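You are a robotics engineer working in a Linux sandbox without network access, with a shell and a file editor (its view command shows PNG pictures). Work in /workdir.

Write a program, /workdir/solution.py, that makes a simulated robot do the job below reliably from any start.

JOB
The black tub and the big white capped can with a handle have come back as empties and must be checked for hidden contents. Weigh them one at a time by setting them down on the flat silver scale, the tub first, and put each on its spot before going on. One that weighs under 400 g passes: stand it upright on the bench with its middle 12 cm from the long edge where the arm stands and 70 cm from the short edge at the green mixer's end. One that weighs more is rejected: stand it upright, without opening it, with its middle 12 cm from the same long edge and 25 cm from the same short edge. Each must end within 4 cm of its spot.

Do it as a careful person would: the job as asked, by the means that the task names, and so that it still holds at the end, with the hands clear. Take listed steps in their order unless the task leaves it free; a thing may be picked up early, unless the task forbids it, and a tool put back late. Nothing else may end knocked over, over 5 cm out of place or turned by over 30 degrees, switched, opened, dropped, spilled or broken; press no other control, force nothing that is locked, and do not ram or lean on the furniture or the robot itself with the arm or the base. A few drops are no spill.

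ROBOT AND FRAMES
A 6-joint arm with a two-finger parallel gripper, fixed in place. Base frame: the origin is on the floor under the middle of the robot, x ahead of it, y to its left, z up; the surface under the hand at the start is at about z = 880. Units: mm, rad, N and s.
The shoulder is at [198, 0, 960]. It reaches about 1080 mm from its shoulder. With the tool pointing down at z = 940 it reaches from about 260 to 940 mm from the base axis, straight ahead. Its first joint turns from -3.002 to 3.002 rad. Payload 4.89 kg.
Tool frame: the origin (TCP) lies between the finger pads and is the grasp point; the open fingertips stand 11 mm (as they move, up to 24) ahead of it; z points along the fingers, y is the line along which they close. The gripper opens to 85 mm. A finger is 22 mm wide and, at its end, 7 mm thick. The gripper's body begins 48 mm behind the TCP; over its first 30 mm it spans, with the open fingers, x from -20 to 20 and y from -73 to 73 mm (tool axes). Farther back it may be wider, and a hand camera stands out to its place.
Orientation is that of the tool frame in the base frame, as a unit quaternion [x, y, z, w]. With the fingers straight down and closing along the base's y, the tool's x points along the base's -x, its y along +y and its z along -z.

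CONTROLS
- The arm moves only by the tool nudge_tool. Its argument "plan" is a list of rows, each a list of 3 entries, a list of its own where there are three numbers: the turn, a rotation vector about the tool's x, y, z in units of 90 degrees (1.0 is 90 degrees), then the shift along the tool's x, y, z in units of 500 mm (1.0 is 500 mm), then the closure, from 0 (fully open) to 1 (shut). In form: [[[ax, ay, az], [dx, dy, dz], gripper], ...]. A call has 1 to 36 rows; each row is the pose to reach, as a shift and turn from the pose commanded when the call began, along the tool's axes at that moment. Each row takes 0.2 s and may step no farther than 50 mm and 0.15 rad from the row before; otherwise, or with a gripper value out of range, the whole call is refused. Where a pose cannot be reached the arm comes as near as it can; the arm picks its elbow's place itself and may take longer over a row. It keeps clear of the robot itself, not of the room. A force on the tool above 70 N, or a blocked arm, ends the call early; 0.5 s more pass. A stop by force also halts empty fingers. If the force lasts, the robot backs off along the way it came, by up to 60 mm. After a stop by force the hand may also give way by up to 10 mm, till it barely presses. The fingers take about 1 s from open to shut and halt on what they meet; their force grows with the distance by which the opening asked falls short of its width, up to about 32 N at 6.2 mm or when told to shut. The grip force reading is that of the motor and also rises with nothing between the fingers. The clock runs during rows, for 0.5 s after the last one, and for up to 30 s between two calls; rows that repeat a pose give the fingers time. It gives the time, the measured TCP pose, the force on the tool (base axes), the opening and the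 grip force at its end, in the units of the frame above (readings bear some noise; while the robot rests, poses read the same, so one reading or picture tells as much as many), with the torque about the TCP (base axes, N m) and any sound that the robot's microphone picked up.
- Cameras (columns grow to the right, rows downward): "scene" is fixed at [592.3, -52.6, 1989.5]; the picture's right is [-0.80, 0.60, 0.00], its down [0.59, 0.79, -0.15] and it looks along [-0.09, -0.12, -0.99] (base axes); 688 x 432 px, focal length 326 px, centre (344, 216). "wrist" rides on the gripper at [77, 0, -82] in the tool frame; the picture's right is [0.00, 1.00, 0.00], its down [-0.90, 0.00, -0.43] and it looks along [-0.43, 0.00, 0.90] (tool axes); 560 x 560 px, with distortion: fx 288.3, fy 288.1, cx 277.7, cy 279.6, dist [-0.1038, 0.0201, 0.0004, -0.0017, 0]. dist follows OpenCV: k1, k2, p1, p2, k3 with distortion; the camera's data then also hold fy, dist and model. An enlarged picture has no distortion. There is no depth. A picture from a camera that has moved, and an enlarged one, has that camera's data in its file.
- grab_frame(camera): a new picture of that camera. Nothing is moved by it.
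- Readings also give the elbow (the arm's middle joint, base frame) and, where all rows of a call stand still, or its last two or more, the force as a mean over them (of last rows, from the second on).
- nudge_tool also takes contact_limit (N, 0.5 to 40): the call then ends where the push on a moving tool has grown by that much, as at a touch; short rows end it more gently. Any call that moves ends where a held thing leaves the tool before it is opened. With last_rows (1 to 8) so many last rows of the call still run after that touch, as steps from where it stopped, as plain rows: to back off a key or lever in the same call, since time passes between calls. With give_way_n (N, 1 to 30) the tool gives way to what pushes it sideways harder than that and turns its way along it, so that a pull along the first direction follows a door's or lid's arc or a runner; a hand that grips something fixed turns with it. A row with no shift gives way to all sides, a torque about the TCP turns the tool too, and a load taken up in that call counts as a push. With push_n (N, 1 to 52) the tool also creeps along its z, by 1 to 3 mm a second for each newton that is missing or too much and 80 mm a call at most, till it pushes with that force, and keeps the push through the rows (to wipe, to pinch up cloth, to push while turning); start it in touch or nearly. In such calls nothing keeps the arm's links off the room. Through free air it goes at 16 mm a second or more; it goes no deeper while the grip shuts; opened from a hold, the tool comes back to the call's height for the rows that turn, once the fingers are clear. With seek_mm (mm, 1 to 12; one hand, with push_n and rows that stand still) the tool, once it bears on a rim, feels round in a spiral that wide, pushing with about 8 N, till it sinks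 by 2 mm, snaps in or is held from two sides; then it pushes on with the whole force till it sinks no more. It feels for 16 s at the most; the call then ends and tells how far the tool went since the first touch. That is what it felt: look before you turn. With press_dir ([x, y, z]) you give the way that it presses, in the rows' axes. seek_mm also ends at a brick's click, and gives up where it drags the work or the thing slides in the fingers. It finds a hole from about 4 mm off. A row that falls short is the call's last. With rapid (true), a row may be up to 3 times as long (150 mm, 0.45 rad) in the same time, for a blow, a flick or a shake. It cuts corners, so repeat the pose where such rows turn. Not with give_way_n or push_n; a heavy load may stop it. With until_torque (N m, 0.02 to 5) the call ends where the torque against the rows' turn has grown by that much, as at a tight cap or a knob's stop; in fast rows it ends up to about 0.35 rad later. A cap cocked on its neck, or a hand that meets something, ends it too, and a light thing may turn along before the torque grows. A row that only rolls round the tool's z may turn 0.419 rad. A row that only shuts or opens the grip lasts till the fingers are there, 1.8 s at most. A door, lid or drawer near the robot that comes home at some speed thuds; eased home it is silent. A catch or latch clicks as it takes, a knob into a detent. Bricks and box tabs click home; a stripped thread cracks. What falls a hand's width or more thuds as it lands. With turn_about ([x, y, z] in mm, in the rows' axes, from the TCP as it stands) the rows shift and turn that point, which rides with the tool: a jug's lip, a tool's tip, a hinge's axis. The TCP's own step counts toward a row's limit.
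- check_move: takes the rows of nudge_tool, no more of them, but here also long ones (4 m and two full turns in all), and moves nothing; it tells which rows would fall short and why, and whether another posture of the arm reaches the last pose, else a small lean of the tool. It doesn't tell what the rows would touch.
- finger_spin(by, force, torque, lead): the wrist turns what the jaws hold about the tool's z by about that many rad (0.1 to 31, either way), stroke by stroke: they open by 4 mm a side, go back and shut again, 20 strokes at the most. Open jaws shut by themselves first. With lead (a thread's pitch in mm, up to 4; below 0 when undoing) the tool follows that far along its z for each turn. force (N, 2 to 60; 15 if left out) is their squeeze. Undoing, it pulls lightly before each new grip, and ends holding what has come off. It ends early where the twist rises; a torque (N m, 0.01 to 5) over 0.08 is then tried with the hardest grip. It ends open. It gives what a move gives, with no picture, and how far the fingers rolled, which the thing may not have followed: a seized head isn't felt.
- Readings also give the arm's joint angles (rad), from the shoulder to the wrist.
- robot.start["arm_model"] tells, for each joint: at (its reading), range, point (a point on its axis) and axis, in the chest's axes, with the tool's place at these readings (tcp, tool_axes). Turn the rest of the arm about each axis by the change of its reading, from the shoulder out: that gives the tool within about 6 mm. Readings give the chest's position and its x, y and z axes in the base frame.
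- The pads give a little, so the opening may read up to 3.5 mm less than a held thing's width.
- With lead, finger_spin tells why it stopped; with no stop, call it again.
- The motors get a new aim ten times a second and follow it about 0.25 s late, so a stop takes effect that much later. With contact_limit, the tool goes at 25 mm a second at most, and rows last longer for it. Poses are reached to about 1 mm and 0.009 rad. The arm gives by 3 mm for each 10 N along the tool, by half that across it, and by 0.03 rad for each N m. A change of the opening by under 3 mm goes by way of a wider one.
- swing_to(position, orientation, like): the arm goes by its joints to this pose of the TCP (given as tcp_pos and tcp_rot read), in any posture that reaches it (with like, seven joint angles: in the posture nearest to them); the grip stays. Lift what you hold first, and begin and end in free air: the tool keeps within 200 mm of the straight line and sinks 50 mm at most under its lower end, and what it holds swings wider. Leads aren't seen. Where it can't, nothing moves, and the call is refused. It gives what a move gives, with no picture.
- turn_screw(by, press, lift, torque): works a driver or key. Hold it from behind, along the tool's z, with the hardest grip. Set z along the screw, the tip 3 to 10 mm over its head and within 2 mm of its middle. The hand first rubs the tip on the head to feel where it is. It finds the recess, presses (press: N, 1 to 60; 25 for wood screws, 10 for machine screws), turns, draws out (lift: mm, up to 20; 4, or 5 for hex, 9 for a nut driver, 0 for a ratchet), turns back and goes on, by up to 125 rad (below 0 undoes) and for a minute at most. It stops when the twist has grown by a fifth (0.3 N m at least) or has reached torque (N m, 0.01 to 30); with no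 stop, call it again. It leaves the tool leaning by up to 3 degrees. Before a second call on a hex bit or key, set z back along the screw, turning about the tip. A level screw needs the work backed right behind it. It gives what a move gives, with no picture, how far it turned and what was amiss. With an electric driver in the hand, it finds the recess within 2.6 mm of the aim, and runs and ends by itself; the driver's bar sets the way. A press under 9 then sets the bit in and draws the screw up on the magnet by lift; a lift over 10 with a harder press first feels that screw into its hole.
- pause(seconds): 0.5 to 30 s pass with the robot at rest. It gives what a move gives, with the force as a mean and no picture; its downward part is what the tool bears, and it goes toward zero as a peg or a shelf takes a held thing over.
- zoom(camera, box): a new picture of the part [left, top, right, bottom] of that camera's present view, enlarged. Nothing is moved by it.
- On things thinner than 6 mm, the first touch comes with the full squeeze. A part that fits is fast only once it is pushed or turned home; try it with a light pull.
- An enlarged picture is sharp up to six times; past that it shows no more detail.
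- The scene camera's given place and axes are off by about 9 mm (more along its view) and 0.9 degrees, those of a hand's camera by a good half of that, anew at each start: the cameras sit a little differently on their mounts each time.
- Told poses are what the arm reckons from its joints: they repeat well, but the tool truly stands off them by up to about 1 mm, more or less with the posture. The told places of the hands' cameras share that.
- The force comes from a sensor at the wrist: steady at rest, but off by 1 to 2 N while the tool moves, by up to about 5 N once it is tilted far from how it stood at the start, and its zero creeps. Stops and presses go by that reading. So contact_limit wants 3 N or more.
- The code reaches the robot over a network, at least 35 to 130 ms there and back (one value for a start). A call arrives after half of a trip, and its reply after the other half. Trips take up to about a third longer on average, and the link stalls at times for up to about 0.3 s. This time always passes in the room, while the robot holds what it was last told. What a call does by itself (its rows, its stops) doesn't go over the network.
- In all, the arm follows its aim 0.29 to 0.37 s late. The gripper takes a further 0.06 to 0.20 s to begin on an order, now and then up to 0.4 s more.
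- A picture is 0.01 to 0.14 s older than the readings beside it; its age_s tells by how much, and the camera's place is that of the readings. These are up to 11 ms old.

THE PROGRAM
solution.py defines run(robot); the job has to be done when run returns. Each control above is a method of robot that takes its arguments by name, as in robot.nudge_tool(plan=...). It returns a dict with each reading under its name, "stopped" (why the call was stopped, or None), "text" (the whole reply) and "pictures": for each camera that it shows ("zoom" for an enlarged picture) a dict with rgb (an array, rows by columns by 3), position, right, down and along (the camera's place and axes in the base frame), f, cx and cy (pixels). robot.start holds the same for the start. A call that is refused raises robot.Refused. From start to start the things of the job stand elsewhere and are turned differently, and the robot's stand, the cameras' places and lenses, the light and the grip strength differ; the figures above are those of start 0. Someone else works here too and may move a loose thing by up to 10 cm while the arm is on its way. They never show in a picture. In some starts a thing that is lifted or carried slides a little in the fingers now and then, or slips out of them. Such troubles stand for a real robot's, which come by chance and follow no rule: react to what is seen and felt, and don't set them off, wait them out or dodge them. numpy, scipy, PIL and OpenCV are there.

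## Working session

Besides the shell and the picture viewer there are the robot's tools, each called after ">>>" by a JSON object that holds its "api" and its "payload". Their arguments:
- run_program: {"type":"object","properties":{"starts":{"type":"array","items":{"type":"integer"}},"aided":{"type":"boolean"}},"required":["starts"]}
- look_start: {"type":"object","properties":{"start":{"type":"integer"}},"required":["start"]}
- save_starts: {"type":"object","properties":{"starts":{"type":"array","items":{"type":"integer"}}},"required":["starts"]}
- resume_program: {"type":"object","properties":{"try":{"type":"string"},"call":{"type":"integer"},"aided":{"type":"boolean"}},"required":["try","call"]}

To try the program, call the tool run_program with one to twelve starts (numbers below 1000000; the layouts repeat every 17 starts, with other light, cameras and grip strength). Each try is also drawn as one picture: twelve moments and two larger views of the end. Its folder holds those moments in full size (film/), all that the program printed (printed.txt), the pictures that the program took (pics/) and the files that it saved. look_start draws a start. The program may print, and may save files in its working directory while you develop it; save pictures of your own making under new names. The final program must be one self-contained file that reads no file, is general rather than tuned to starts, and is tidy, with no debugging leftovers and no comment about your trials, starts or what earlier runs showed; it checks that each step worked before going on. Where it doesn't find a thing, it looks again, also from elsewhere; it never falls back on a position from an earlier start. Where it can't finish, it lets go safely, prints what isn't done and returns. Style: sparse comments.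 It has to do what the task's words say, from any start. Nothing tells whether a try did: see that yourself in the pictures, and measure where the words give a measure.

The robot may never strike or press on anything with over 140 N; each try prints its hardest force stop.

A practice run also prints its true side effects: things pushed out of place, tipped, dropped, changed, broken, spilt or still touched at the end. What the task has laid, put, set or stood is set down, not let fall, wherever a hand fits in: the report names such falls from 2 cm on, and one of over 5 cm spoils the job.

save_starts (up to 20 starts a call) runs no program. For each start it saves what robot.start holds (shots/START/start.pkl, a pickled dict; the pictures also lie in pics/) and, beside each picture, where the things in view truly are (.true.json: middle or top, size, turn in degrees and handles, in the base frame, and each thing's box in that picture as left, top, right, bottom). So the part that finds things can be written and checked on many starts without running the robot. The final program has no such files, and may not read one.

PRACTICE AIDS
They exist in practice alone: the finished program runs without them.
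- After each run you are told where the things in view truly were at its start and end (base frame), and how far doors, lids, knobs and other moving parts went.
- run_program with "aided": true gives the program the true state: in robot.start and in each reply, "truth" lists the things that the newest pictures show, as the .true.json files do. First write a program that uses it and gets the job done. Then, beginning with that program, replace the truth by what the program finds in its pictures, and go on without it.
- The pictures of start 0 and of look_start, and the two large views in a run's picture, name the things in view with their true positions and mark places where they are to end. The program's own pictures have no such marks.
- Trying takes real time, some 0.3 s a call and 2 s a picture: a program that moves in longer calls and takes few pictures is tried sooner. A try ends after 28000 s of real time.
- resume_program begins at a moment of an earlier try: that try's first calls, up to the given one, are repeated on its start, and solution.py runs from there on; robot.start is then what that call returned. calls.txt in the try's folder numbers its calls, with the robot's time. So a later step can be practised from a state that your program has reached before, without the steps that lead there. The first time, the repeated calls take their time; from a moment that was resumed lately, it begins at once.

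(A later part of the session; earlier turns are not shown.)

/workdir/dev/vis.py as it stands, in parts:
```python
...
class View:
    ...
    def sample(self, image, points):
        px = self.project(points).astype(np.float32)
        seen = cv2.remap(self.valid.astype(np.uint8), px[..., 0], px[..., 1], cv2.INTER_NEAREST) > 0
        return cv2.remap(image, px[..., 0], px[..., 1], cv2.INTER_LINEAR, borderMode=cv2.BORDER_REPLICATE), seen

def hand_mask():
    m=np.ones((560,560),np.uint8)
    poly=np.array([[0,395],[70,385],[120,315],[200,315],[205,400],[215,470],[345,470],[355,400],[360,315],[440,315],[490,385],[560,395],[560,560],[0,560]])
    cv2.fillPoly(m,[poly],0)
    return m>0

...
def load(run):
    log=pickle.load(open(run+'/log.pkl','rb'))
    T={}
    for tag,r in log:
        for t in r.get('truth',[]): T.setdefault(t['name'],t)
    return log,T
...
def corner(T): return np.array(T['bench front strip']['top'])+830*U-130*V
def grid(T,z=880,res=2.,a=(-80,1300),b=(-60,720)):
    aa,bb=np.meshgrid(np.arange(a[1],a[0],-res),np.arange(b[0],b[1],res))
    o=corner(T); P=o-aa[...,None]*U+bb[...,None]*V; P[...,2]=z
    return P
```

```bash
cd /workdir; cat > dev/glyph.py <<'E'
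import sys; sys.path.insert(0,'dev')
from vis import *
log=pickle.load(open('runs/009_start1/log.pkl','rb'))
T={t['name']:t for t in log[0][1]['truth']}
pan=np.array(T['kitchen scale pan']['top'])
texts='0 0 0 -11 264 264 481 480 690 687 892 892 1101 1100 1303 1305 1508 1507 1715 1715 1922 1921'.split()
S={}; ims=[]
for (f,z),tx in zip(log[1:],texts):
    v=View(z['pictures']['zoom'])
    x,y=np.meshgrid(np.arange(-45,45,.15),np.arange(-25,25,.15))
    P=pan-103*V+x[...,None]*(-U)+y[...,None]*(-V)
    im,s=v.sample(v.rgb,P); g=im[...,1].astype(float)
    ims.append(im[...,::-1])
    m=((g<55)&s).astype(np.uint8)
    n,l,st,c=cv2.connectedComponentsWithStats(m)
    b=sorted([tuple(st[i][:4])+(i,) for i in range(1,n) if 50<st[i][3]<150 and st[i][2]<90 and st[i][4]>600])
    tx=tx.lstrip('-')+'g'
    print(tx,[(round(q[0]*.15-45,1),round(q[1]*.15-25,1),round(q[2]*.15,1),round(q[3]*.15,1)) for q in b])
    if len(b)!=len(tx): continue
    for k,(ch,(X,Y,W,H,i)) in enumerate(zip(tx,b)):
        if k==0 and len(tx)>3: continue
        S.setdefault(ch,[]).append(cv2.resize((l[Y:Y+H,X:X+W]==i).astype(np.float32),(8,12),interpolation=cv2.INTER_AREA))
cv2.imwrite('pics/m.png',np.vstack([np.hstack(ims[i:i+3]) for i in (0,3,12)]))
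M={c:np.mean(S[c],0) for c in sorted(S)}
print({c:len(S[c]) for c in M})
for r in range(12): print('  '.join(''.join('.+#'[int(min(2,v*3))] for v in M[c][r]) for c in M))
Q={c:np.minimum(2,(M[c]*3).astype(int)) for c in M}
for c in M: print(c,[round(float(min(np.corrcoef(s.ravel(),Q[d].ravel())[0,1] for s in S[c])),2) for d in M])
E
python3 dev/glyph.py | sed 's/np.float64//g'
```

```text
0g [((-18.9), (-10.2), (10.2), (15.0)), ((-0.9), (-6.7), (10.6), (15.9))]
0g [((-18.9), (-10.2), (10.2), (15.0)), ((-0.9), (-6.7), (10.6), (15.9)), ((23.2), (3.5), (4.6), (10.8))]
0g [((-18.8), (-10.3), (10.2), (15.0)), ((-0.8), (-6.9), (10.6), (15.9)), ((21.8), (3.2), (6.1), (11.2))]
11g [((-20.7), (-10.5), (10.0), (14.8)), ((-8.9), (-10.5), (10.2), (15.0)), ((8.7), (-7.0), (10.8), (16.2)), ((21.8), (3.3), (6.3), (11.7))]
264g [((-28.6), (-9.9), (9.3), (13.8)), ((-17.7), (-9.7), (9.6), (14.0)), ((-7.2), (-9.6), (10.6), (13.6)), ((9.9), (-6.4), (9.9), (14.7)), ((23.5), (3.3), (4.2), (10.4))]
264g [((-28.6), (-9.9), (9.3), (13.8)), ((-17.7), (-9.7), (9.6), (14.0)), ((-7.2), (-9.6), (10.6), (13.6)), ((9.9), (-6.4), (9.9), (14.7))]
481g [((-29.0), (-9.7), (10.4), (13.6)), ((-17.8), (-9.7), (9.9), (14.0)), ((-6.3), (-9.6), (9.3), (13.6)), ((9.9), (-6.4), (9.9), (14.7)), ((22.6), (3.2), (5.1), (11.0))]
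480g [((-29.0), (-9.7), (10.4), (13.6)), ((-17.8), (-9.7), (9.9), (14.0)), ((-6.6), (-9.7), (9.3), (14.0)), ((9.9), (-6.4), (9.9), (14.7)), ((23.0), (3.2), (5.2), (11.0))]
690g [((-28.8), (-9.9), (9.6), (14.1)), ((-17.7), (-9.7), (9.6), (14.0)), ((-6.6), (-9.7), (9.3), (14.0)), ((9.9), (-6.4), (9.9), (14.7))]
687g [((-28.8), (-9.9), (9.6), (14.1)), ((-17.8), (-9.7), (9.9), (14.0)), ((-6.6), (-9.6), (9.3), (13.6)), ((9.9), (-6.4), (9.9), (14.7)), ((22.0), (3.2), (6.0), (11.1))]
892g [((-29.0), (-9.7), (9.8), (14.0)), ((-17.8), (-9.7), (9.6), (14.0)), ((-6.9), (-9.7), (9.6), (13.8)), ((9.9), (-6.4), (9.9), (14.8)), ((21.5), (3.2), (6.6), (12.0))]
892g [((-28.8), (-9.9), (9.8), (14.1)), ((-17.7), (-9.7), (9.6), (14.0)), ((-6.8), (-9.7), (9.4), (13.8)), ((9.9), (-6.4), (9.9), (14.7)), ((23.0), (3.5), (5.0), (10.5))]
1101g [((-28.5), (-8.2), (7.5), (11.4)), ((-19.5), (-8.0), (7.6), (11.2)), ((-10.6), (-8.2), (7.8), (11.5)), ((-1.2), (-8.0), (7.5), (11.4)), ((12.0), (-5.4), (8.2), (12.2))]
1100g [((-28.5), (-8.0), (7.5), (11.2)), ((-19.5), (-8.0), (7.6), (11.2)), ((-10.6), (-8.2), (7.6), (11.5)), ((-1.5), (-8.0), (7.6), (11.4)), ((12.0), (-5.4), (8.1), (12.2))]
1303g [((-28.5), (-8.2), (7.5), (11.2)), ((-20.0), (-8.2), (8.0), (11.5)), ((-10.6), (-8.2), (7.8), (11.5)), ((-1.8), (-8.0), (8.0), (11.5)), ((12.0), (-5.4), (8.2), (12.2))]
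1305g [((-28.5), (-8.2), (7.5), (11.4)), ((-20.0), (-8.2), (8.0), (11.5)), ((-10.6), (-8.2), (7.8), (11.5)), ((-1.6), (-8.0), (8.1), (11.4)), ((12.0), (-5.4), (8.2), (12.2))]
1508g [((-28.5), (-8.2), (7.5), (11.4)), ((-20.0), (-8.2), (8.1), (11.4)), ((-10.6), (-8.2), (7.8), (11.5)), ((-1.6), (-8.0), (8.0), (11.4)), ((12.0), (-5.4), (8.2), (12.2)), ((21.9), (3.2), (6.1), (11.4))]
1507g [((-28.5), (-8.2), (7.5), (11.4)), ((-20.0), (-8.0), (8.1), (11.2)), ((-10.6), (-8.2), (7.8), (11.5)), ((-1.5), (-8.0), (7.6), (11.2)), ((12.0), (-5.4), (8.2), (12.2)), ((22.0), (3.1), (6.0), (11.5))]
1715g [((-28.5), (-8.0), (7.6), (11.2)), ((-19.7), (-8.0), (7.6), (11.2)), ((-10.2), (-8.0), (7.5), (11.4)), ((-1.6), (-7.9), (8.1), (11.2)), ((12.1), (-5.4), (8.1), (12.3)), ((22.2), (3.1), (5.7), (11.7))]
1715g [((-28.5), (-8.2), (7.5), (11.2)), ((-19.7), (-8.0), (7.6), (11.2)), ((-10.4), (-8.0), (7.6), (11.2)), ((-1.6), (-8.0), (8.1), (11.4)), ((12.0), (-5.4), (8.2), (12.2))]
1922g [((-28.5), (-8.2), (7.5), (11.2)), ((-19.8), (-8.2), (7.8), (11.4)), ((-10.8), (-8.2), (8.0), (11.4)), ((-1.6), (-8.2), (7.8), (11.4)), ((12.0), (-5.4), (8.2), (12.2)), ((22.3), (3.1), (5.4), (11.7))]
1921g [((-28.5), (-8.2), (7.5), (11.2)), ((-19.8), (-8.2), (7.8), (11.4)), ((-10.8), (-8.2), (8.0), (11.4)), ((-1.2), (-8.0), (7.6), (11.2)), ((12.0), (-5.4), (8.2), (12.2))]
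{'0': 7, '1': 5, '2': 1, '3': 3, '4': 1, '5': 2, '6': 1, '7': 1, '9': 2, 'g': 9}
..####..  ..+##...  ..####..  ..####+.  ....##+.  .######.  ..+###+.  ########  .+####..  .+###.##
.######.  .####...  .######.  .######+  ...+##+.  +######.  .######.  ########  +######.  +##++###
+##..##+  ##.##...  +##..+#+  ##+..###  ...###+.  +#+.....  +##..+#+  .....+#+  ##+..##+  ##+..+##
##+..+##  +..##...  .....+##  .....+##  ..+#+#+.  +#+.....  ##+.....  .....##.  ##...+##  ##....##
##....##  ...##...  .....##+  .....##+  ..#+.#+.  +#####..  ##.+#+..  ....##..  ##...+##  ##....##
##....##  ...##...  ....+##.  ...###+.  .##..#+.  #######.  #######.  ...+##..  ###..###  ##+...##
##....##  ...##...  ...###..  ...####.  .#+..#+.  +++..###  ###..###  ...##...  .#######  +##..###
##...+##  ...##...  ..###...  .....+##  ##..+##.  .....+##  ##+...##  ..+##...  ..+#+.##  .#######
##+..+##  ...##...  .###....  ++....##  ########  .....+##  ##+...##  ..##+...  .....+##  ..++..##
+##..##+  ...##...  +##.....  ##+..+##  +++++##+  ##+..##+  +##..+##  ..##....  +#+..##+  .+...+##
.######.  ########  ########  +######+  .....#+.  +######.  .######.  ..##....  +######.  .##++##+
..####..  ########  ########  .+####+.  .....#+.  .+####..  ..####..  .+##....  .+###+..  .+####+.
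0 [0.96, -0.33, 0.14, 0.4, 0.03, 0.41, 0.67, -0.21, 0.65, 0.55]
1 [-0.31, 0.96, 0.37, 0.11, -0.18, -0.02, -0.18, 0.24, -0.14, -0.28]
2 [0.15, 0.37, 0.97, 0.55, -0.2, 0.07, 0.07, 0.39, 0.32, 0.16]
3 [0.43, 0.09, 0.52, 0.97, -0.02, 0.49, 0.42, 0.21, 0.54, 0.28]
4 [0.03, -0.24, -0.11, 0.02, 0.97, -0.0, 0.08, -0.12, -0.14, -0.21]
5 [0.39, -0.03, 0.04, 0.44, -0.07, 0.96, 0.7, -0.02, 0.49, 0.3]
6 [0.67, -0.18, 0.07, 0.43, 0.11, 0.71, 0.96, -0.13, 0.47, 0.37]
7 [-0.17, 0.19, 0.38, 0.23, -0.15, 0.0, -0.09, 0.99, 0.04, -0.06]
9 [0.66, -0.16, 0.3, 0.52, -0.13, 0.49, 0.5, -0.02, 0.97, 0.64]
g [0.58, -0.25, 0.12, 0.27, -0.22, 0.27, 0.38, -0.08, 0.61, 0.96]
```

```bash
cd /workdir; sed -i 's/and st\[i\]\[4\]>600\]/and st[i][4]>600 and st[i][1]<150]/; s/^    print(tx,.*$//' dev/glyph.py; python3 dev/glyph.py
```

```text
{'0': 12, '1': 9, '2': 5, '3': 3, '4': 2, '5': 5, '6': 2, '7': 4, '8': 4, '9': 5, 'g': 22}
..####..  ..+##...  ..####+.  ..####+.  ....##+.  .######.  ..+###+.  ########  .+####+.  .+####..  .+###.##
.######.  .####...  .######+  .######+  ...+##+.  +######.  .######.  ########  .##++##+  +######.  +##++###
+##..##+  ##.##...  +##..###  ##+..###  ...###+.  +#+.....  +##..+#+  .....+#+  +#+..+#+  ##+..##+  ##+..+##
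##+..+##  +..##...  .+...+##  .....+##  ..+#+#+.  +#+.....  ##+.....  .....##.  +#+..+#+  ##...+##  ##+...##
##...+##  ...##...  .....##+  .....##+  ..#+.#+.  +#####..  ##.+#+..  ....##+.  .##..##.  ##+..+##  ##....##
##....##  ...##...  ....+##.  ...###+.  .##..#+.  +######.  #######.  ...+##..  .+####+.  ###..###  ##+...##
##....##  ...##...  ...###..  ...####.  .#+..#+.  +#+..###  ###..###  ...##+..  .##++##.  .#######  +##..###
##...+##  ...##...  ..###...  .....+##  ##..+##.  .....+##  ##+...##  ..+##...  ##+..+##  ..##+.##  .#######
##+..+##  ...##...  .###....  ++....##  ########  ......##  ##+...##  ..##+...  ##....##  .....+##  ..++..##
+##..##+  ...##...  +##.....  ##+..+##  +++++##+  ##+..###  +##..+##  ..##+...  ##+..+##  +#+..##+  .+...+##
.######.  ########  ########  +######+  .....#+.  +######.  .######.  ..##....  +##++##+  +######.  +##++##+
..####..  ########  ########  .+####+.  .....#+.  .+####..  ..####..  ..##....  .+####+.  .+###+..  .+####+.
0 [0.96, -0.34, 0.13, 0.4, 0.03, 0.41, 0.67, -0.21, 0.51, 0.64, 0.54]
1 [-0.32, 0.95, 0.33, 0.1, -0.18, -0.02, -0.18, 0.22, -0.22, -0.16, -0.29]
2 [0.16, 0.35, 0.97, 0.53, -0.22, 0.04, 0.04, 0.36, 0.24, 0.31, 0.16]
3 [0.44, 0.09, 0.51, 0.97, -0.02, 0.5, 0.42, 0.23, 0.69, 0.52, 0.27]
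4 [0.04, -0.24, -0.13, 0.02, 0.97, 0.01, 0.08, -0.09, 0.18, -0.13, -0.23]
5 [0.38, -0.04, 0.01, 0.42, -0.07, 0.94, 0.69, -0.05, 0.58, 0.45, 0.31]
6 [0.67, -0.18, 0.06, 0.43, 0.11, 0.72, 0.96, -0.14, 0.67, 0.46, 0.36]
7 [-0.16, 0.18, 0.41, 0.23, -0.15, -0.02, -0.11, 0.98, -0.0, 0.03, -0.08]
8 [0.54, -0.21, 0.24, 0.68, 0.13, 0.58, 0.67, -0.03, 0.96, 0.51, 0.34]
9 [0.66, -0.16, 0.29, 0.52, -0.14, 0.49, 0.49, -0.01, 0.49, 0.96, 0.64]
g [0.57, -0.28, 0.15, 0.27, -0.22, 0.29, 0.38, -0.07, 0.34, 0.62, 0.96]
```

```bash
cd /workdir; cat > dev/t5.py <<'E'
import sys; sys.path.insert(0,'dev')
from vis import *
for run in sorted(glob.glob('runs/008_*'))[:5]:
    log,T=load(run); x=pickle.load(open(run+'/fix.pkl','rb'))
    vs=[View(r['pictures']['wrist'],x) for t,r in log if t=='survey']
    P=grid(T,res=5,a=(20,1200),b=(10,280))
    o=[]
    for v in vs:
        v.valid=hand_mask()
        im,s=v.sample(v.rgb.astype(np.float32),P); l=np.log(im[s]+8)
        y=(l[:,0]+l[:,1])/2-l[:,2]; k=y>np.percentile(y,50)
        a=np.log(v.rgb[v.valid]+8.); ya=(a[:,0]+a[:,1])/2-a[:,2]; ka=(ya>np.percentile(ya,75))&(ya<np.percentile(ya,95))
        o.append('%.2f %.2f %.2f|%.2f %.2f'%(np.median(l[k].mean(1)),np.median(y[k]),np.median(l[k,0]-l[k,1]),np.median(ya[ka]),np.median(a[ka,0]-a[ka,1])))
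    print(run[-7:],'   '.join(o))
E
python3 dev/t5.py
```

```text
_start0 5.26 0.27 0.11|0.28 0.12   5.27 0.27 0.11|0.27 0.11   5.20 0.27 0.11|0.27 0.11   5.20 0.26 0.11|0.28 0.12   5.15 0.27 0.11|0.28 0.12   5.13 0.27 0.11|0.28 0.12
_start1 4.88 0.24 0.08|0.25 0.08   4.89 0.24 0.08|0.24 0.08   4.94 0.25 0.08|0.24 0.08   4.80 0.25 0.09|0.26 0.09   4.88 0.23 0.07|0.25 0.08   4.78 0.25 0.08|0.25 0.08
start11 4.98 0.27 0.10|0.27 0.10   4.96 0.27 0.10|0.26 0.10   5.02 0.28 0.11|0.27 0.10   4.88 0.28 0.10|0.28 0.10   4.97 0.27 0.10|0.28 0.10   4.92 0.28 0.10|0.28 0.10
start12 4.96 0.25 0.09|0.26 0.10   5.07 0.26 0.10|0.25 0.09   4.98 0.26 0.10|0.26 0.10   4.91 0.28 0.10|0.28 0.10   4.96 0.26 0.09|0.27 0.10   5.01 0.26 0.09|0.26 0.10
start15 4.96 0.34 0.17|0.34 0.17   5.07 0.35 0.18|0.34 0.17   5.05 0.35 0.18|0.34 0.17   4.99 0.36 0.18|0.35 0.18   4.95 0.34 0.17|0.34 0.17   4.94 0.35 0.17|0.34 0.17
```

```bash
cd /workdir; cat > dev/p1.py <<'E'
"""Weigh the returned tub and can, and stand each on the spot that its weight calls for."""
import cv2
import numpy as np
from scipy import ndimage, sparse
from scipy.optimize import least_squares
from scipy.sparse.csgraph import dijkstra
from scipy.spatial.transform import Rotation

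LIMIT_GRAMS = 400
PASS_SPOT = (700, 120)  # from the short edge at the mixer's end, from the long edge
REJECT_SPOT = (250, 120)
BENCH_Z = 880.0
UP = np.array([0.0, 0.0, 1.0])

# Weights of log red, green and blue that bring out a colour.
LIGHT = np.float32([1, 1, 1]) / 3
YELLOW = np.float32([0.5, 0.5, -1])
RED = np.float32([1, -1, 0])
TEAL = np.float32([-1, 0.5, 0.5])
PALE = np.float32([-0.3, -0.3, 1])

# Where the open gripper shows in the wrist picture.
GRIPPER_OUTLINE = np.array([[0, 385], [65, 375], [115, 305], [205, 305], [215, 465], [345, 465],
                            [355, 305], [445, 305], [495, 375], [560, 385], [560, 560], [0, 560]])

GLYPH_NAMES = "0123456789g"
GLYPH_SHEET = """
..####.. ..+##... ..####+. ..####+. ....##+. .######. ..+###+. ######## .+####+. .+####.. .+###.##
.######. .####... .######+ .######+ ...+##+. +######. .######. ######## .##++##+ +######. +##++###
+##..##+ ##.##... +##..### ##+..### ...###+. +#+..... +##..+#+ .....+#+ +#+..+#+ ##+..##+ ##+..+##
##+..+## +..##... .+...+## .....+## ..+#+#+. +#+..... ##+..... .....##. +#+..+#+ ##...+## ##+...##
##...+## ...##... .....##+ .....##+ ..#+.#+. +#####.. ##.+#+.. ....##+. .##..##. ##+..+## ##....##
##....## ...##... ....+##. ...###+. .##..#+. +######. #######. ...+##.. .+####+. ###..### ##+...##
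##....## ...##... ...###.. ...####. .#+..#+. +#+..### ###..### ...##+.. .##++##. .####### +##..###
##...+## ...##... ..###... .....+## ##..+##. .....+## ##+...## ..+##... ##+..+## ..##+.## .#######
##+..+## ...##... .###.... ++....## ######## ......## ##+...## ..##+... ##....## .....+## ..++..##
+##..##+ ...##... +##..... ##+..+## +++++##+ ##+..### +##..+## ..##+... ##+..+## +#+..##+ .+...+##
.######. ######## ######## +######+ .....#+. +######. .######. ..##.... +##++##+ +######. +##++##+
..####.. ######## ######## .+####+. .....#+. .+####.. ..####.. ..##.... .+####+. .+###+.. .+####+.
"""


class Unfinished(Exception):
    """A step could not be done."""


def heading(angle):
    angle = np.asarray(angle, float)
    return np.stack([np.cos(angle), np.sin(angle), np.zeros_like(angle)], -1)


def azimuth(vector):
    return np.arctan2(vector[..., 1], vector[..., 0])


def wrap(angle, period=2 * np.pi):
    return (angle + period / 2) % period - period / 2


def apart(a, b):
    return np.hypot(a[..., 0] - b[..., 0], a[..., 1] - b[..., 1])


def placed(points, pose):
    """A thing's own points in the base frame; a pose is x, y, z of its foot and its yaw."""
    pose = np.asarray(pose, float)[..., None, :]
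    x, y = heading(pose[..., 3]), heading(pose[..., 3] + np.pi / 2)
    return pose[..., :3] + points[..., :1] * x + points[..., 1:2] * y + points[..., 2:] * UP


def blur(image, sigma):
    return cv2.GaussianBlur(image, (0, 0), sigma)


class View:
    """A picture and the camera that took it."""

    def __init__(self, picture, mount_error=np.zeros(6), shows_gripper=False):
        self.rgb = np.ascontiguousarray(np.asarray(picture["rgb"])[:, :, :3])
        self.log = np.log(blur(self.rgb.astype(np.float32), 0.7) + 8)
        self.clear = np.ones(self.rgb.shape[:2], np.uint8)
        if shows_gripper:
            cv2.fillPoly(self.clear, [GRIPPER_OUTLINE], 0)
        self.told_position = np.array(picture["position"], float)
        axes = np.array([picture["right"], picture["down"], picture["along"]], float)
        self.told_axes = Rotation.from_matrix(axes.T).as_matrix()
        self.focal = np.array([picture["f"], picture.get("fy", picture["f"])], float)
        self.centre = np.array([picture["cx"], picture["cy"]], float)
        self.dist = np.array(picture.get("dist", np.zeros(5)), float)
        self.correct(mount_error)

    def correct(self, mount_error):
        self.position = self.told_position + self.told_axes @ mount_error[:3]
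        self.axes = self.told_axes @ Rotation.from_rotvec(mount_error[3:6]).as_matrix()

    def project(self, points):
        local = (points - self.position) @ self.axes
        depth = np.maximum(local[..., 2], 1e-3)
        x, y = local[..., 0] / depth, local[..., 1] / depth
        r2 = np.minimum(x * x + y * y, 3.5)
        k1, k2, p1, p2, k3 = self.dist
        radial = 1 + r2 * (k1 + r2 * (k2 + r2 * k3))
        pixels = np.stack([x * radial + 2 * p1 * x * y + p2 * (r2 + 2 * x * x),
                           y * radial + 2 * p2 * x * y + p1 * (r2 + 2 * y * y)], -1)
        return np.where(r2[..., None] < 3.5, pixels * self.focal + self.centre, -1e4)

    def bearings(self, pixels):
        matrix = np.eye(3)
        matrix[[0, 1], [0, 1]], matrix[:2, 2] = self.focal, self.centre
        flat = cv2.undistortPointsIter(np.reshape(pixels, (-1, 1, 2)), matrix, self.dist, None, None,
                                       (cv2.TERM_CRITERIA_COUNT, 20, 0))[:, 0]
        rays = np.c_[flat, np.ones(len(flat))]
        return rays / np.linalg.norm(rays, axis=1, keepdims=True)

    def sample(self, points):
        """Log colours at a 2-D array of points, and which of them are in view."""
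        pixels = self.project(points).astype(np.float32)
        colours = cv2.remap(self.log, pixels, None, cv2.INTER_LINEAR, borderMode=cv2.BORDER_REPLICATE)
        return colours, cv2.remap(self.clear, pixels, None, cv2.INTER_NEAREST) > 0


def calibrate(views):
    """The wrist camera's mounting error and the bench's height, from features that views share."""
    sift = cv2.SIFT_create(1500, contrastThreshold=0.012)
    features = [sift.detectAndCompute(cv2.cvtColor(v.rgb, cv2.COLOR_RGB2GRAY), v.clear) for v in views]
    bearings = [v.bearings([k.pt for k in keys]) for v, (keys, _) in zip(views, features)]
    matches = [(i, j, bearings[i][best.queryIdx], bearings[j][best.trainIdx])
               for i in range(len(views)) for j in range(i)
               for best, second in cv2.BFMatcher().knnMatch(features[i][1], features[j][1], k=2)
               if best.distance < 0.75 * second.distance]
    if len(matches) < 40:
        raise Unfinished("the wrist pictures show too little to measure with")
    first, second, first_rays, second_rays = map(np.array, zip(*matches))

    def misses(guess):
        for view in views:
            view.correct(guess)
        positions, axes = np.array([v.position for v in views]), np.array([v.axes for v in views])
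        p, a = positions[first], np.einsum("nij,nj->ni", axes[first], first_rays)
        q, b = positions[second], np.einsum("nij,nj->ni", axes[second], second_rays)
        baseline = (q - p) / np.linalg.norm(q - p, axis=1, keepdims=True)
        na, nb = np.cross(baseline, a), np.cross(baseline, b)
        pixels = views[0].focal[0] * np.sum(na * b, 1) / np.sqrt(np.sum(na * na + nb * nb, 1))
        on_bench = p + a * (guess[6] - p[:, 2:]) / a[:, 2:] - q - b * (guess[6] - q[:, 2:]) / b[:, 2:]
        return pixels, on_bench[:, :2]

    told = guess = np.r_[np.zeros(6), BENCH_Z]
    doubt = np.array([12, 12, 12, 0.02, 0.02, 0.02, 6])
    for pixel_gate, bench_gate, softness in ((14, 0, 3), (4, 25, 1), (1.5, 6, 0.5), (1.2, 3.5, 0.4)):
        pixels, on_bench = misses(guess)
        good = np.abs(pixels) < pixel_gate
        flat = good & (np.linalg.norm(on_bench, axis=1) < bench_gate)

        def residuals(trial):
            pixels, on_bench = misses(trial)
            return np.r_[pixels[good], on_bench[flat].ravel() / 3, (trial - told) / doubt]

        guess = least_squares(residuals, guess, loss="cauchy", f_scale=softness, x_scale=doubt).x
    misses(guess)
    return guess[:6], guess[6]


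def wood_colour(views):
    """The bench is the one large yellowish thing in view."""
    colours = np.concatenate([v.log[v.clear > 0] for v in views])
    yellow = colours @ YELLOW
    low, high = np.percentile(yellow, [75, 95])
    return np.median(colours[(yellow > low) & (yellow < high)], axis=0)


def find_edge(views, origin, angles, offsets, span, width):
    """The line beyond which the wood begins: its normal's angle, its offset and its contrast."""
    wood = wood_colour(views)
    reach = round(width / (offsets[1] - offsets[0]))
    contrast = np.zeros((len(angles), len(offsets)))
    for row, angle in zip(contrast, angles):
        points = origin + offsets[:, None, None] * heading(angle) + span[:, None] * heading(angle + np.pi / 2)
        total, count = 0.0, 0.0
        for view in views:
            colours, seen = view.sample(points)
            off = colours - wood
            wooden = np.exp(-(off @ YELLOW / 0.13) ** 2 - (off @ RED / 0.08) ** 2 - (off @ LIGHT / 0.8) ** 4)
            sums = np.cumsum(wooden, axis=0)
            step = (sums[2 * reach:] - 2 * sums[reach:-reach] + sums[:-2 * reach]) / reach
            seen = seen[2 * reach:] & seen[:-2 * reach]
            total, count = total + step * seen, count + seen
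        row[reach:-reach] = np.mean(total / np.maximum(count, 1), axis=1)
    i, j = np.unravel_index(contrast.argmax(), contrast.shape)
    return angles[i], (offsets[j] + offsets[j + 1]) / 2, contrast[i, j]


def mixer_side(views, front, inward):
    """+1 if the green mixer stands to the left of the arm, -1 if to the right, 0 if it isn't seen."""
    wood = wood_colour(views)
    sideways, depth = np.meshgrid(np.arange(-1100, 1101, 10), np.arange(100, 700, 10))
    points = front + sideways[..., None] * heading(inward + np.pi / 2) + depth[..., None] * heading(inward)
    green = np.zeros(depth.shape, bool)
    for view in views:
        colours, seen = view.sample(points)
        off = colours - wood
        green |= seen & (off @ RED < -0.35) & (off[..., 1] - off[..., 2] > -0.12) & (off @ LIGHT > -1.2)
    left, right = np.sum(green & (sideways > 0)), np.sum(green & (sideways < 0))
    return int(np.sign(left - right)) if max(left, right) > 2 * min(left, right) + 100 else 0


class Bench:
    """Measures from the corner where the arm's long edge meets the mixer's short edge."""

    def __init__(self, corner, along, inward):
        self.corner, self.along, self.inward = corner, heading(along), heading(inward)

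    def point(self, along, inward):
        along, inward = np.asarray(along, float)[..., None], np.asarray(inward, float)[..., None]
        return self.corner + along * self.along + inward * self.inward

    def grid(self, cell):
        return self.point(*np.meshgrid(np.arange(-50, 1400, cell), np.arange(-50, 750, cell)))


class Shape:
    """An upright body with a rounded outline, and the colour in which it stands out."""

    def __init__(self, length, width, corner, heights, colour, taper=0.0):
        self.half, self.corner, self.heights = np.array([length, width]) / 2, corner, heights
        self.colour = np.float32(colour)
        self.round = corner == length / 2
        rays = heading(np.linspace(0, 2 * np.pi, 64, endpoint=False))
        box = rays / np.max(np.abs(rays[:, :2]) / self.half, axis=1, keepdims=True)
        inner = np.r_[self.half - corner, 0]
        core = np.clip(box, -inner, inner)
        self.normals = (box - core) / np.linalg.norm(box - core, axis=1, keepdims=True)
        self.bottom = core + (corner - taper) * self.normals + heights[0] * UP
        self.top = core + corner * self.normals + heights[1] * UP

    def distance(self, points, pose):
        """From the outline, seen from above; below zero within it."""
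        offset = points - pose[:3]
        local = np.abs(np.stack([offset @ heading(pose[3]), offset @ heading(pose[3] + np.pi / 2)], -1))
        return np.linalg.norm(np.maximum(local - self.half + self.corner, 0), axis=-1) - self.corner

    def match(self, views, poses, margin):
        """For each pose, how well the silhouette lies on an edge of this colour: up to 1."""
        bottom, top = placed(self.bottom, poses), placed(self.top, poses)
        normals = placed(self.normals, poses) - poses[:, None, :3]
        wall = np.cross(np.cross(UP, normals), top - bottom)
        total, count = 0.0, 0.0
        for view in views:
            facing = np.sum(wall * (view.position - top), axis=-1, keepdims=True) > 0
            outline = np.where(facing, bottom, top)
            inside, seen_inside = view.sample(outline - margin * normals)
            outside, seen_outside = view.sample(outline + margin * normals)
            step, seen = (inside - outside) @ self.colour, seen_inside & seen_outside
            total = total + np.sum(seen * step / (np.abs(step) + 1), axis=1)
            count = count + np.sum(seen, axis=1)
        return total / np.maximum(count, 0.4 * len(self.top))

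    def fit(self, views, pose, margins, free_height=False):
        """Climbs from a guess to the best pose; also gives the match there."""
        size = np.array([1, 1, free_height, 0 if self.round else 1 / self.half[0]], float)
        moves = np.stack(np.meshgrid(*[[0, -s, s] if s else [0] for s in size]), -1).reshape(-1, 4)
        for margin in margins:
            for stride in (margin / 2, margin / 5):
                for _ in range(12):
                    matches = self.match(views, pose + stride * moves, margin)
                    pose = pose + stride * moves[matches.argmax()]
                    if matches.argmax() == 0:
                        break
        return pose, matches.max()

    def candidates(self, views, ground, cell, level, allowed, count=4):
        """Places on a grid where a patch of this colour and size shows at the height of the top."""
        points = ground.copy()
        points[..., 2] = level + self.heights[1]
        offsets = np.arange(-round(1.6 * self.half[0] / cell), round(1.6 * self.half[0] / cell) + 1) * cell
        radius = np.hypot(*np.meshgrid(offsets, offsets))
        kernels = [np.float32(radius < 0.9 * self.half.min()),
                   np.float32((radius > 1.15 * self.half.max()) & (radius < 1.6 * self.half.max()))]
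        total, weight = 0.0, 0.5
        for view in views:
            colours, seen = view.sample(points)
            seen = np.float32(seen)
            shares = [cv2.filter2D(seen, -1, k / k.sum()) for k in kernels]
            disc, ring = [cv2.filter2D(seen * (colours @ self.colour), -1, k / k.sum()) / (share + 1e-3)
                          for k, share in zip(kernels, shares)]
            trust = np.minimum(*shares) ** 2
            total, weight = total + trust * np.tanh((disc - ring) / 3), weight + trust
        score = np.where(allowed, total / weight, -1)
        peaks = (score == ndimage.maximum_filter(score, len(offsets) // 2)) & (score > 0.02)
        return [np.r_[p[:2], level, 0] for p in points[peaks][np.argsort(-score[peaks])[:count]]]


TUB = Shape(162, 162, 81, (0, 95), -LIGHT / 0.3, taper=11)
CAP = Shape(48, 48, 24, (249, 271), TEAL / 0.2)
CAN = Shape(170, 118, 28, (4, 126), PALE / 0.12)
SCALE = Shape(230, 200, 18, (17, 18), PALE / 0.12)
SCALE_TOP = 18.0
PAN_OFFSET = 18.0  # from the scale's middle, away from the display
DISPLAY_OFFSET = 85.0
E
cat > dev/t6.py <<'E'
import sys,time,pickle,glob; sys.path.insert(0,'dev')
from p1 import *
from vis import load,corner,U,V
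for s in range(34):
    st=pickle.load(open(f'shots/{s}/start.pkl','rb'))
    import json
    T={t['name']:t for t in json.load(open(glob.glob(f'shots/{s}/pics/*scene*.true.json')[0]))} if 0 else None
    t=time.time()
    a,o,c=find_edge([View(st['pictures']['scene'])],np.array([60,0,880.]),np.radians(np.arange(-180,180,2)),np.arange(60,620,8.),np.arange(-700,701,20.),48)
    print(s,round(np.degrees(a)),round(o),round(c,2),end=' | ')
print(time.time()-t)
for run in sorted(glob.glob('runs/008_*')):
    log,T=load(run)
    vs=[View(r['pictures']['wrist'],shows_gripper=True) for t,r in log if t=='survey']
    t=time.time()
    fix,z=calibrate(vs)
    base=np.array([60,0,880.]); C=corner(T)
    a,o,c=find_edge(vs,base,np.radians(np.arange(-50,-39.9,.25)),np.arange(150,420,2.),np.arange(-700,701,10.),10)
    front=base+o*heading(a)
    side=mixer_side(vs,front,a)
    al=a-side*np.pi/2
    a2,o2,c2=find_edge(vs,front+130*heading(a),[al],np.arange(-1300,-300,2.),np.arange(-110,111,4.),24)
    cor=front+o2*heading(al)
    print(run[-7:],'z %.1f'%z,'ang %.2f c %.2f'%(np.degrees(a),c),side,'c2 %.2f'%c2,'corner err',np.round([(cor-C)@-U,(cor-C)@V]),'front err %.0f'%((front-C)@V),'t %.1f'%(time.time()-t))
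E
python3 dev/t6.py
```

```text
0 -46 288 0.48 | 1 -46 240 0.55 | 2 -46 240 0.44 | 3 -44 288 0.65 | 4 -44 248 0.41 | 5 -44 264 0.38 | 6 -44 336 0.36 | 7 -44 304 0.51 | 8 -44 272 0.26 | 9 -44 232 0.33 | 10 -46 288 0.42 | 11 -46 280 0.5 | 12 -44 288 0.5 | 13 -46 264 0.52 | 14 -44 288 0.51 | 15 -44 232 0.54 | 16 -44 336 0.39 | 17 -44 288 0.46 | 18 -46 248 0.54 | 19 -44 248 0.41 | 20 -44 288 0.63 | 21 -44 248 0.57 | 22 -44 256 0.56 | 23 -46 360 0.57 | 24 -46 288 0.46 | 25 -44 280 0.42 | 26 -46 240 0.53 | 27 -44 288 0.43 | 28 -46 272 0.47 | 29 -44 272 0.52 | 30 -46 288 0.57 | 31 -44 288 0.44 | 32 -44 256 0.48 | 33 -44 336 0.53 | 0.11954855918884277
_start0 z 879.2 ang -45.00 c 0.53 1 c2 0.20 corner err [234.   4.] front err 4 t 1.4
_start1 z 880.0 ang -45.00 c 0.61 1 c2 0.31 corner err [-4.  4.] front err 4 t 1.4
start11 z 881.1 ang -44.75 c 0.56 1 c2 0.32 corner err [-23.   4.] front err 7 t 1.5
start12 z 880.5 ang -44.75 c 0.50 1 c2 0.39 corner err [-0.  1.] front err 4 t 1.5
start15 z 880.8 ang -45.00 c 0.54 1 c2 0.37 corner err [-4.  4.] front err 4 t 1.3
start16 z 882.7 ang -45.00 c 0.54 1 c2 0.44 corner err [-3.  3.] front err 3 t 1.3
_start2 z 880.4 ang -44.75 c 0.55 1 c2 0.23 corner err [-26.   1.] front err 4 t 1.4
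_start3 z 881.5 ang -45.00 c 0.58 1 c2 0.44 corner err [-5.  4.] front err 4 t 1.4
_start4 z 880.9 ang -45.00 c 0.53 1 c2 0.38 corner err [-5.  4.] front err 4 t 1.3
_start5 z 879.7 ang -44.75 c 0.53 1 c2 0.31 corner err [364.   5.] front err 6 t 1.4
_start7 z 878.6 ang -44.75 c 0.42 1 c2 0.58 corner err [-2.  1.] front err 4 t 1.3
_start9 z 880.5 ang -44.75 c 0.44 1 c2 0.51 corner err [-5. -1.] front err 2 t 1.4
```

```bash
cd /workdir; cat > dev/t7.py <<'E'
import sys,time,pickle,glob; sys.path.insert(0,'dev')
from p1 import *
from vis import load,corner,U,V,grid
rows=[]
for s in (0,5,11,2):
    log,T=load(f'runs/008_start{s}'); x=pickle.load(open(f'runs/008_start{s}/fix.pkl','rb'))
    vs=[View(r['pictures']['wrist'],x,shows_gripper=True) for t,r in log if t=='survey']
    vs=[vs[2],vs[3],View([r for t,r in log if t=='scene'][0]['pictures']['scene'])]
    P=grid(T,res=1.5,a=(-200,550),b=(-50,400)); r=[]
    for v in vs:
        c,seen=v.sample(P); r.append(np.clip(np.exp(c)-8,0,255).astype(np.uint8)[...,::-1]*seen[...,None])
    rows.append(np.hstack(r))
cv2.imwrite('pics/m.png',np.vstack(rows))
E
python3 dev/t7.py
```

```text
(no output)
```

View /workdir/pics/m.png

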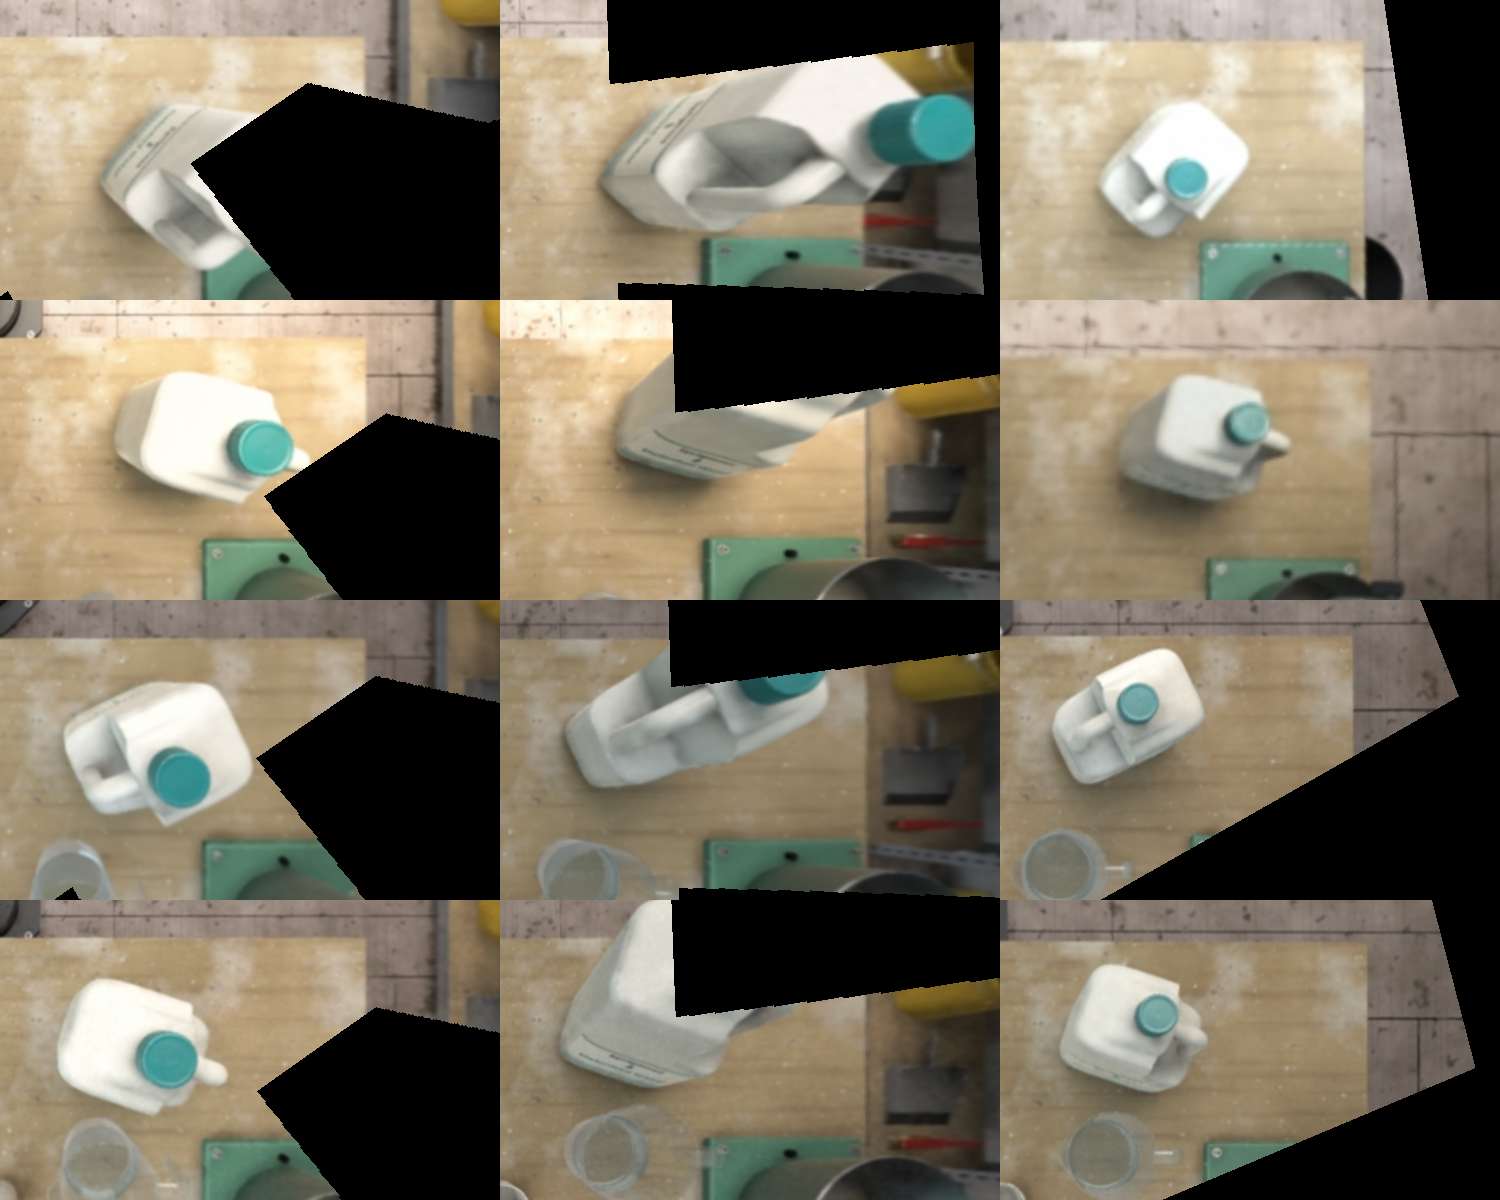

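```bash
cd /workdir; cat > dev/t8.py <<'E'
import sys,time,pickle,glob; sys.path.insert(0,'dev')
from p1 import *
from vis import load,corner,U,V
for run in sorted(glob.glob('runs/008_*')):
    log,T=load(run)
    vs=[View(r['pictures']['wrist'],shows_gripper=True) for t,r in log if t=='survey']
    fix,z=calibrate(vs)
    B=Bench(corner(T),np.radians(-135),np.radians(-45))
    G=B.grid(6); allowed=((G-B.corner)@B.inward>0)
    t=time.time(); print(run[-7:],end=' ')
    for sh,name in ((TUB,'mortar tub'),(CAP,'lid')):
        res=[sh.fit(vs,c,(12,6,3),True) for c in sh.candidates(vs,G,6,880,allowed)]
        k=int(np.argmax([r[1] for r in res])); p=res[k][0]
        print(name[-3:],k,np.round([r[1] for r in res],2),np.round(p[:3]-np.r_[T[name]['centre'][:2],880],1),end=' ')
    poses=np.array([np.r_[p[:3],y] for y in np.radians(np.arange(0,180,3))])
    m=CAN.match(vs,poses,5); q=poses[m.argmax()]
    q2,m2=CAN.fit(vs,q,(4,))
    ty=np.radians(T['deionised water jug']['yaw'])
    print('yaw %.1f %.1f'%(np.degrees(wrap(q[3]-ty,np.pi)),np.degrees(wrap(q2[3]-ty,np.pi))),np.round([m.max(),np.median(m),m2],2),np.round(q2[:2]-q[:2]),end=' ')
    res=[]
    for c in SCALE.candidates(vs,G,6,880,allowed):
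        poses=np.array([np.r_[c[:3],y] for y in np.radians(np.arange(0,180,10))])
        res.append(SCALE.fit(vs,poses[SCALE.match(vs,poses,20).argmax()],(20,8,3)))
    k=int(np.argmax([r[1] for r in res])); p=res[k][0]
    print('scale',k,np.round([r[1] for r in res],2),np.round(p[:2]-T['kitchen scale']['centre'][:2],1),np.degrees(p[3]).round(1),'t %.1f'%(time.time()-t))
E
python3 dev/t8.py
```

```text
_start0 tub 0 [0.66 0.21 0.11 0.1 ] [-0.9 -1.8 -3.6] lid 0 [0.76 0.29 0.26 0.31] [ 10.7  14.  -12.6] yaw -3.0 1.0 [0.28 0.07 0.34] [-5. -8.] scale 0 [0.61 0.22 0.2  0.14] [-2.7  0.7] 135.2 t 0.7
_start1 tub 0 [0.69 0.17 0.2  0.2 ] [-2.3 -1.2  0. ] lid 0 [0.71 0.44 0.27 0.26] [-0.3 -0.8  1.2] yaw -1.0 -0.5 [0.44 0.16 0.43] [1. 3.] scale 0 [0.72 0.28 0.14 0.12] [-2.1  0.2] 135.0 t 0.7
start11 tub 0 [0.68 0.22 0.09 0.05] [-0.  -2.3 -0.9] lid 0 [0.71 0.5  0.24 0.3 ] [-0.  -0.8  0.3] yaw 1.0 0.2 [0.45 0.17 0.46] [2. 2.] scale 0 [0.75 0.25 0.16 0.27] [ 1.3 -0.4] 135.0 t 0.6
start12 tub 0 [0.74 0.27 0.11 0.08] [-1.1  0.2  0.3] lid 0 [0.69 0.3  0.2  0.29] [ 0.1 -0.4 -0.9] yaw -3.0 -0.8 [0.36 0.09 0.37] [2. 3.] scale 0 [0.68 0.29 0.14 0.11] [-1.4 -0.3] 135.2 t 0.7
start15 tub 0 [0.72 0.18 0.15 0.14] [-0.8  1.5  2.1] lid 0 [0.67 0.46 0.25 0.31] [0.6 0.1 0.3] yaw 0.0 0.5 [0.39 0.1  0.4 ] [0. 3.] scale 0 [0.75 0.12 0.1  0.14] [-0.8  0.6] 135.0 t 0.6
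start16 tub 0 [0.61 0.12 0.08 0.12] [-1.5 -0.6  2.7] lid 0 [0.72 0.17 0.27 0.17] [-0.9 -0.1  0.6] yaw 1.0 2.9 [0.39 0.15 0.38] [-1.  3.] Traceback (most recent call last):
  File "/workdir/dev/t8.py", line 25, in <module>
    print('scale',k,np.round([r[1] for r in res],2),np.round(p[:2]-T['kitchen scale']['centre'][:2],1),np.degrees(p[3]).round(1),'t %.1f'%(time.time()-t))
                                                                   ~^^^^^^^^^^^^^^^^^
KeyError: 'kitchen scale'
```

```bash
cd /workdir; sed -i "s/np.round(p\[:2\]-T\['kitchen scale'\]\['centre'\]\[:2\],1)/np.round((p[:3]+18*V-T['kitchen scale pan']['top'])[:2],1)/" dev/t8.py; python3 dev/t8.py | tail -7
```

```text
start16 tub 0 [0.61 0.12 0.08 0.12] [-1.5 -0.6  2.7] lid 0 [0.72 0.17 0.27 0.17] [-0.9 -0.1  0.6] yaw 1.0 2.9 [0.39 0.15 0.38] [-1.  3.] scale 0 [0.67 0.22 0.25 0.13] [-3.3 -0.2] 135.0 t 0.7
_start2 tub 0 [0.67 0.09 0.15 0.08] [-2.4 -1.8 -2.1] lid 0 [0.7  0.28 0.19 0.31] [ 0.4 -0.9 -0.3] yaw -3.0 -2.5 [0.44 0.16 0.44] [0. 3.] scale 0 [0.75 0.15 0.24 0.17] [-0.6 -0.5] 135.0 t 0.6
_start3 tub 0 [0.72 0.21 0.09 0.07] [-1.9  0.3  0.9] lid 0 [0.7  0.35 0.22 0.22] [0.2 0.1 0.3] yaw -2.0 -1.7 [0.35 0.09 0.37] [3. 3.] scale 0 [0.7  0.29 0.1  0.12] [-1.3  0.7] 134.9 t 0.7
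_start4 tub 0 [0.71 0.15 0.13 0.1 ] [-0.6  1.   2.4] lid 0 [0.64 0.27 0.26 0.3 ] [0.3 0.8 1.5] yaw -1.0 2.2 [0.39 0.06 0.39] [1. 3.] scale 0 [0.67 0.12 0.14 0.13] [-0.2  0.2] 135.0 t 0.6
_start5 tub 0 [0.74 0.14 0.17 0.15] [-0.5 -0.6  1.5] lid 0 [0.63 0.26 0.31 0.26] [0.3 0.3 1.2] yaw -2.0 -1.2 [0.47 0.16 0.47] [1. 2.] scale 0 [0.71 0.14 0.24 0.26] [0.6 0.1] 135.0 t 0.6
_start7 tub 0 [0.59 0.19 0.09 0.16] [-2.7 -1.2 -4.8] lid 0 [0.63 0.38 0.22 0.25] [ 0.7  0.2 -0.9] yaw -1.0 0.3 [0.38 0.07 0.38] [1. 1.] scale 0 [0.75 0.3  0.17 0.09] [-0.2 -0.1] 135.0 t 0.6
_start9 tub 0 [0.7  0.16 0.21 0.12] [-0.7  0.7  1.2] lid 0 [0.67 0.43 0.24 0.28] [ 0.7  1.2 -0.6] yaw 2.0 1.5 [0.46 0.14 0.44] [1. 1.] scale 0 [0.74 0.12 0.22 0.18] [-0.3  0.7] 134.9 t 0.7
```

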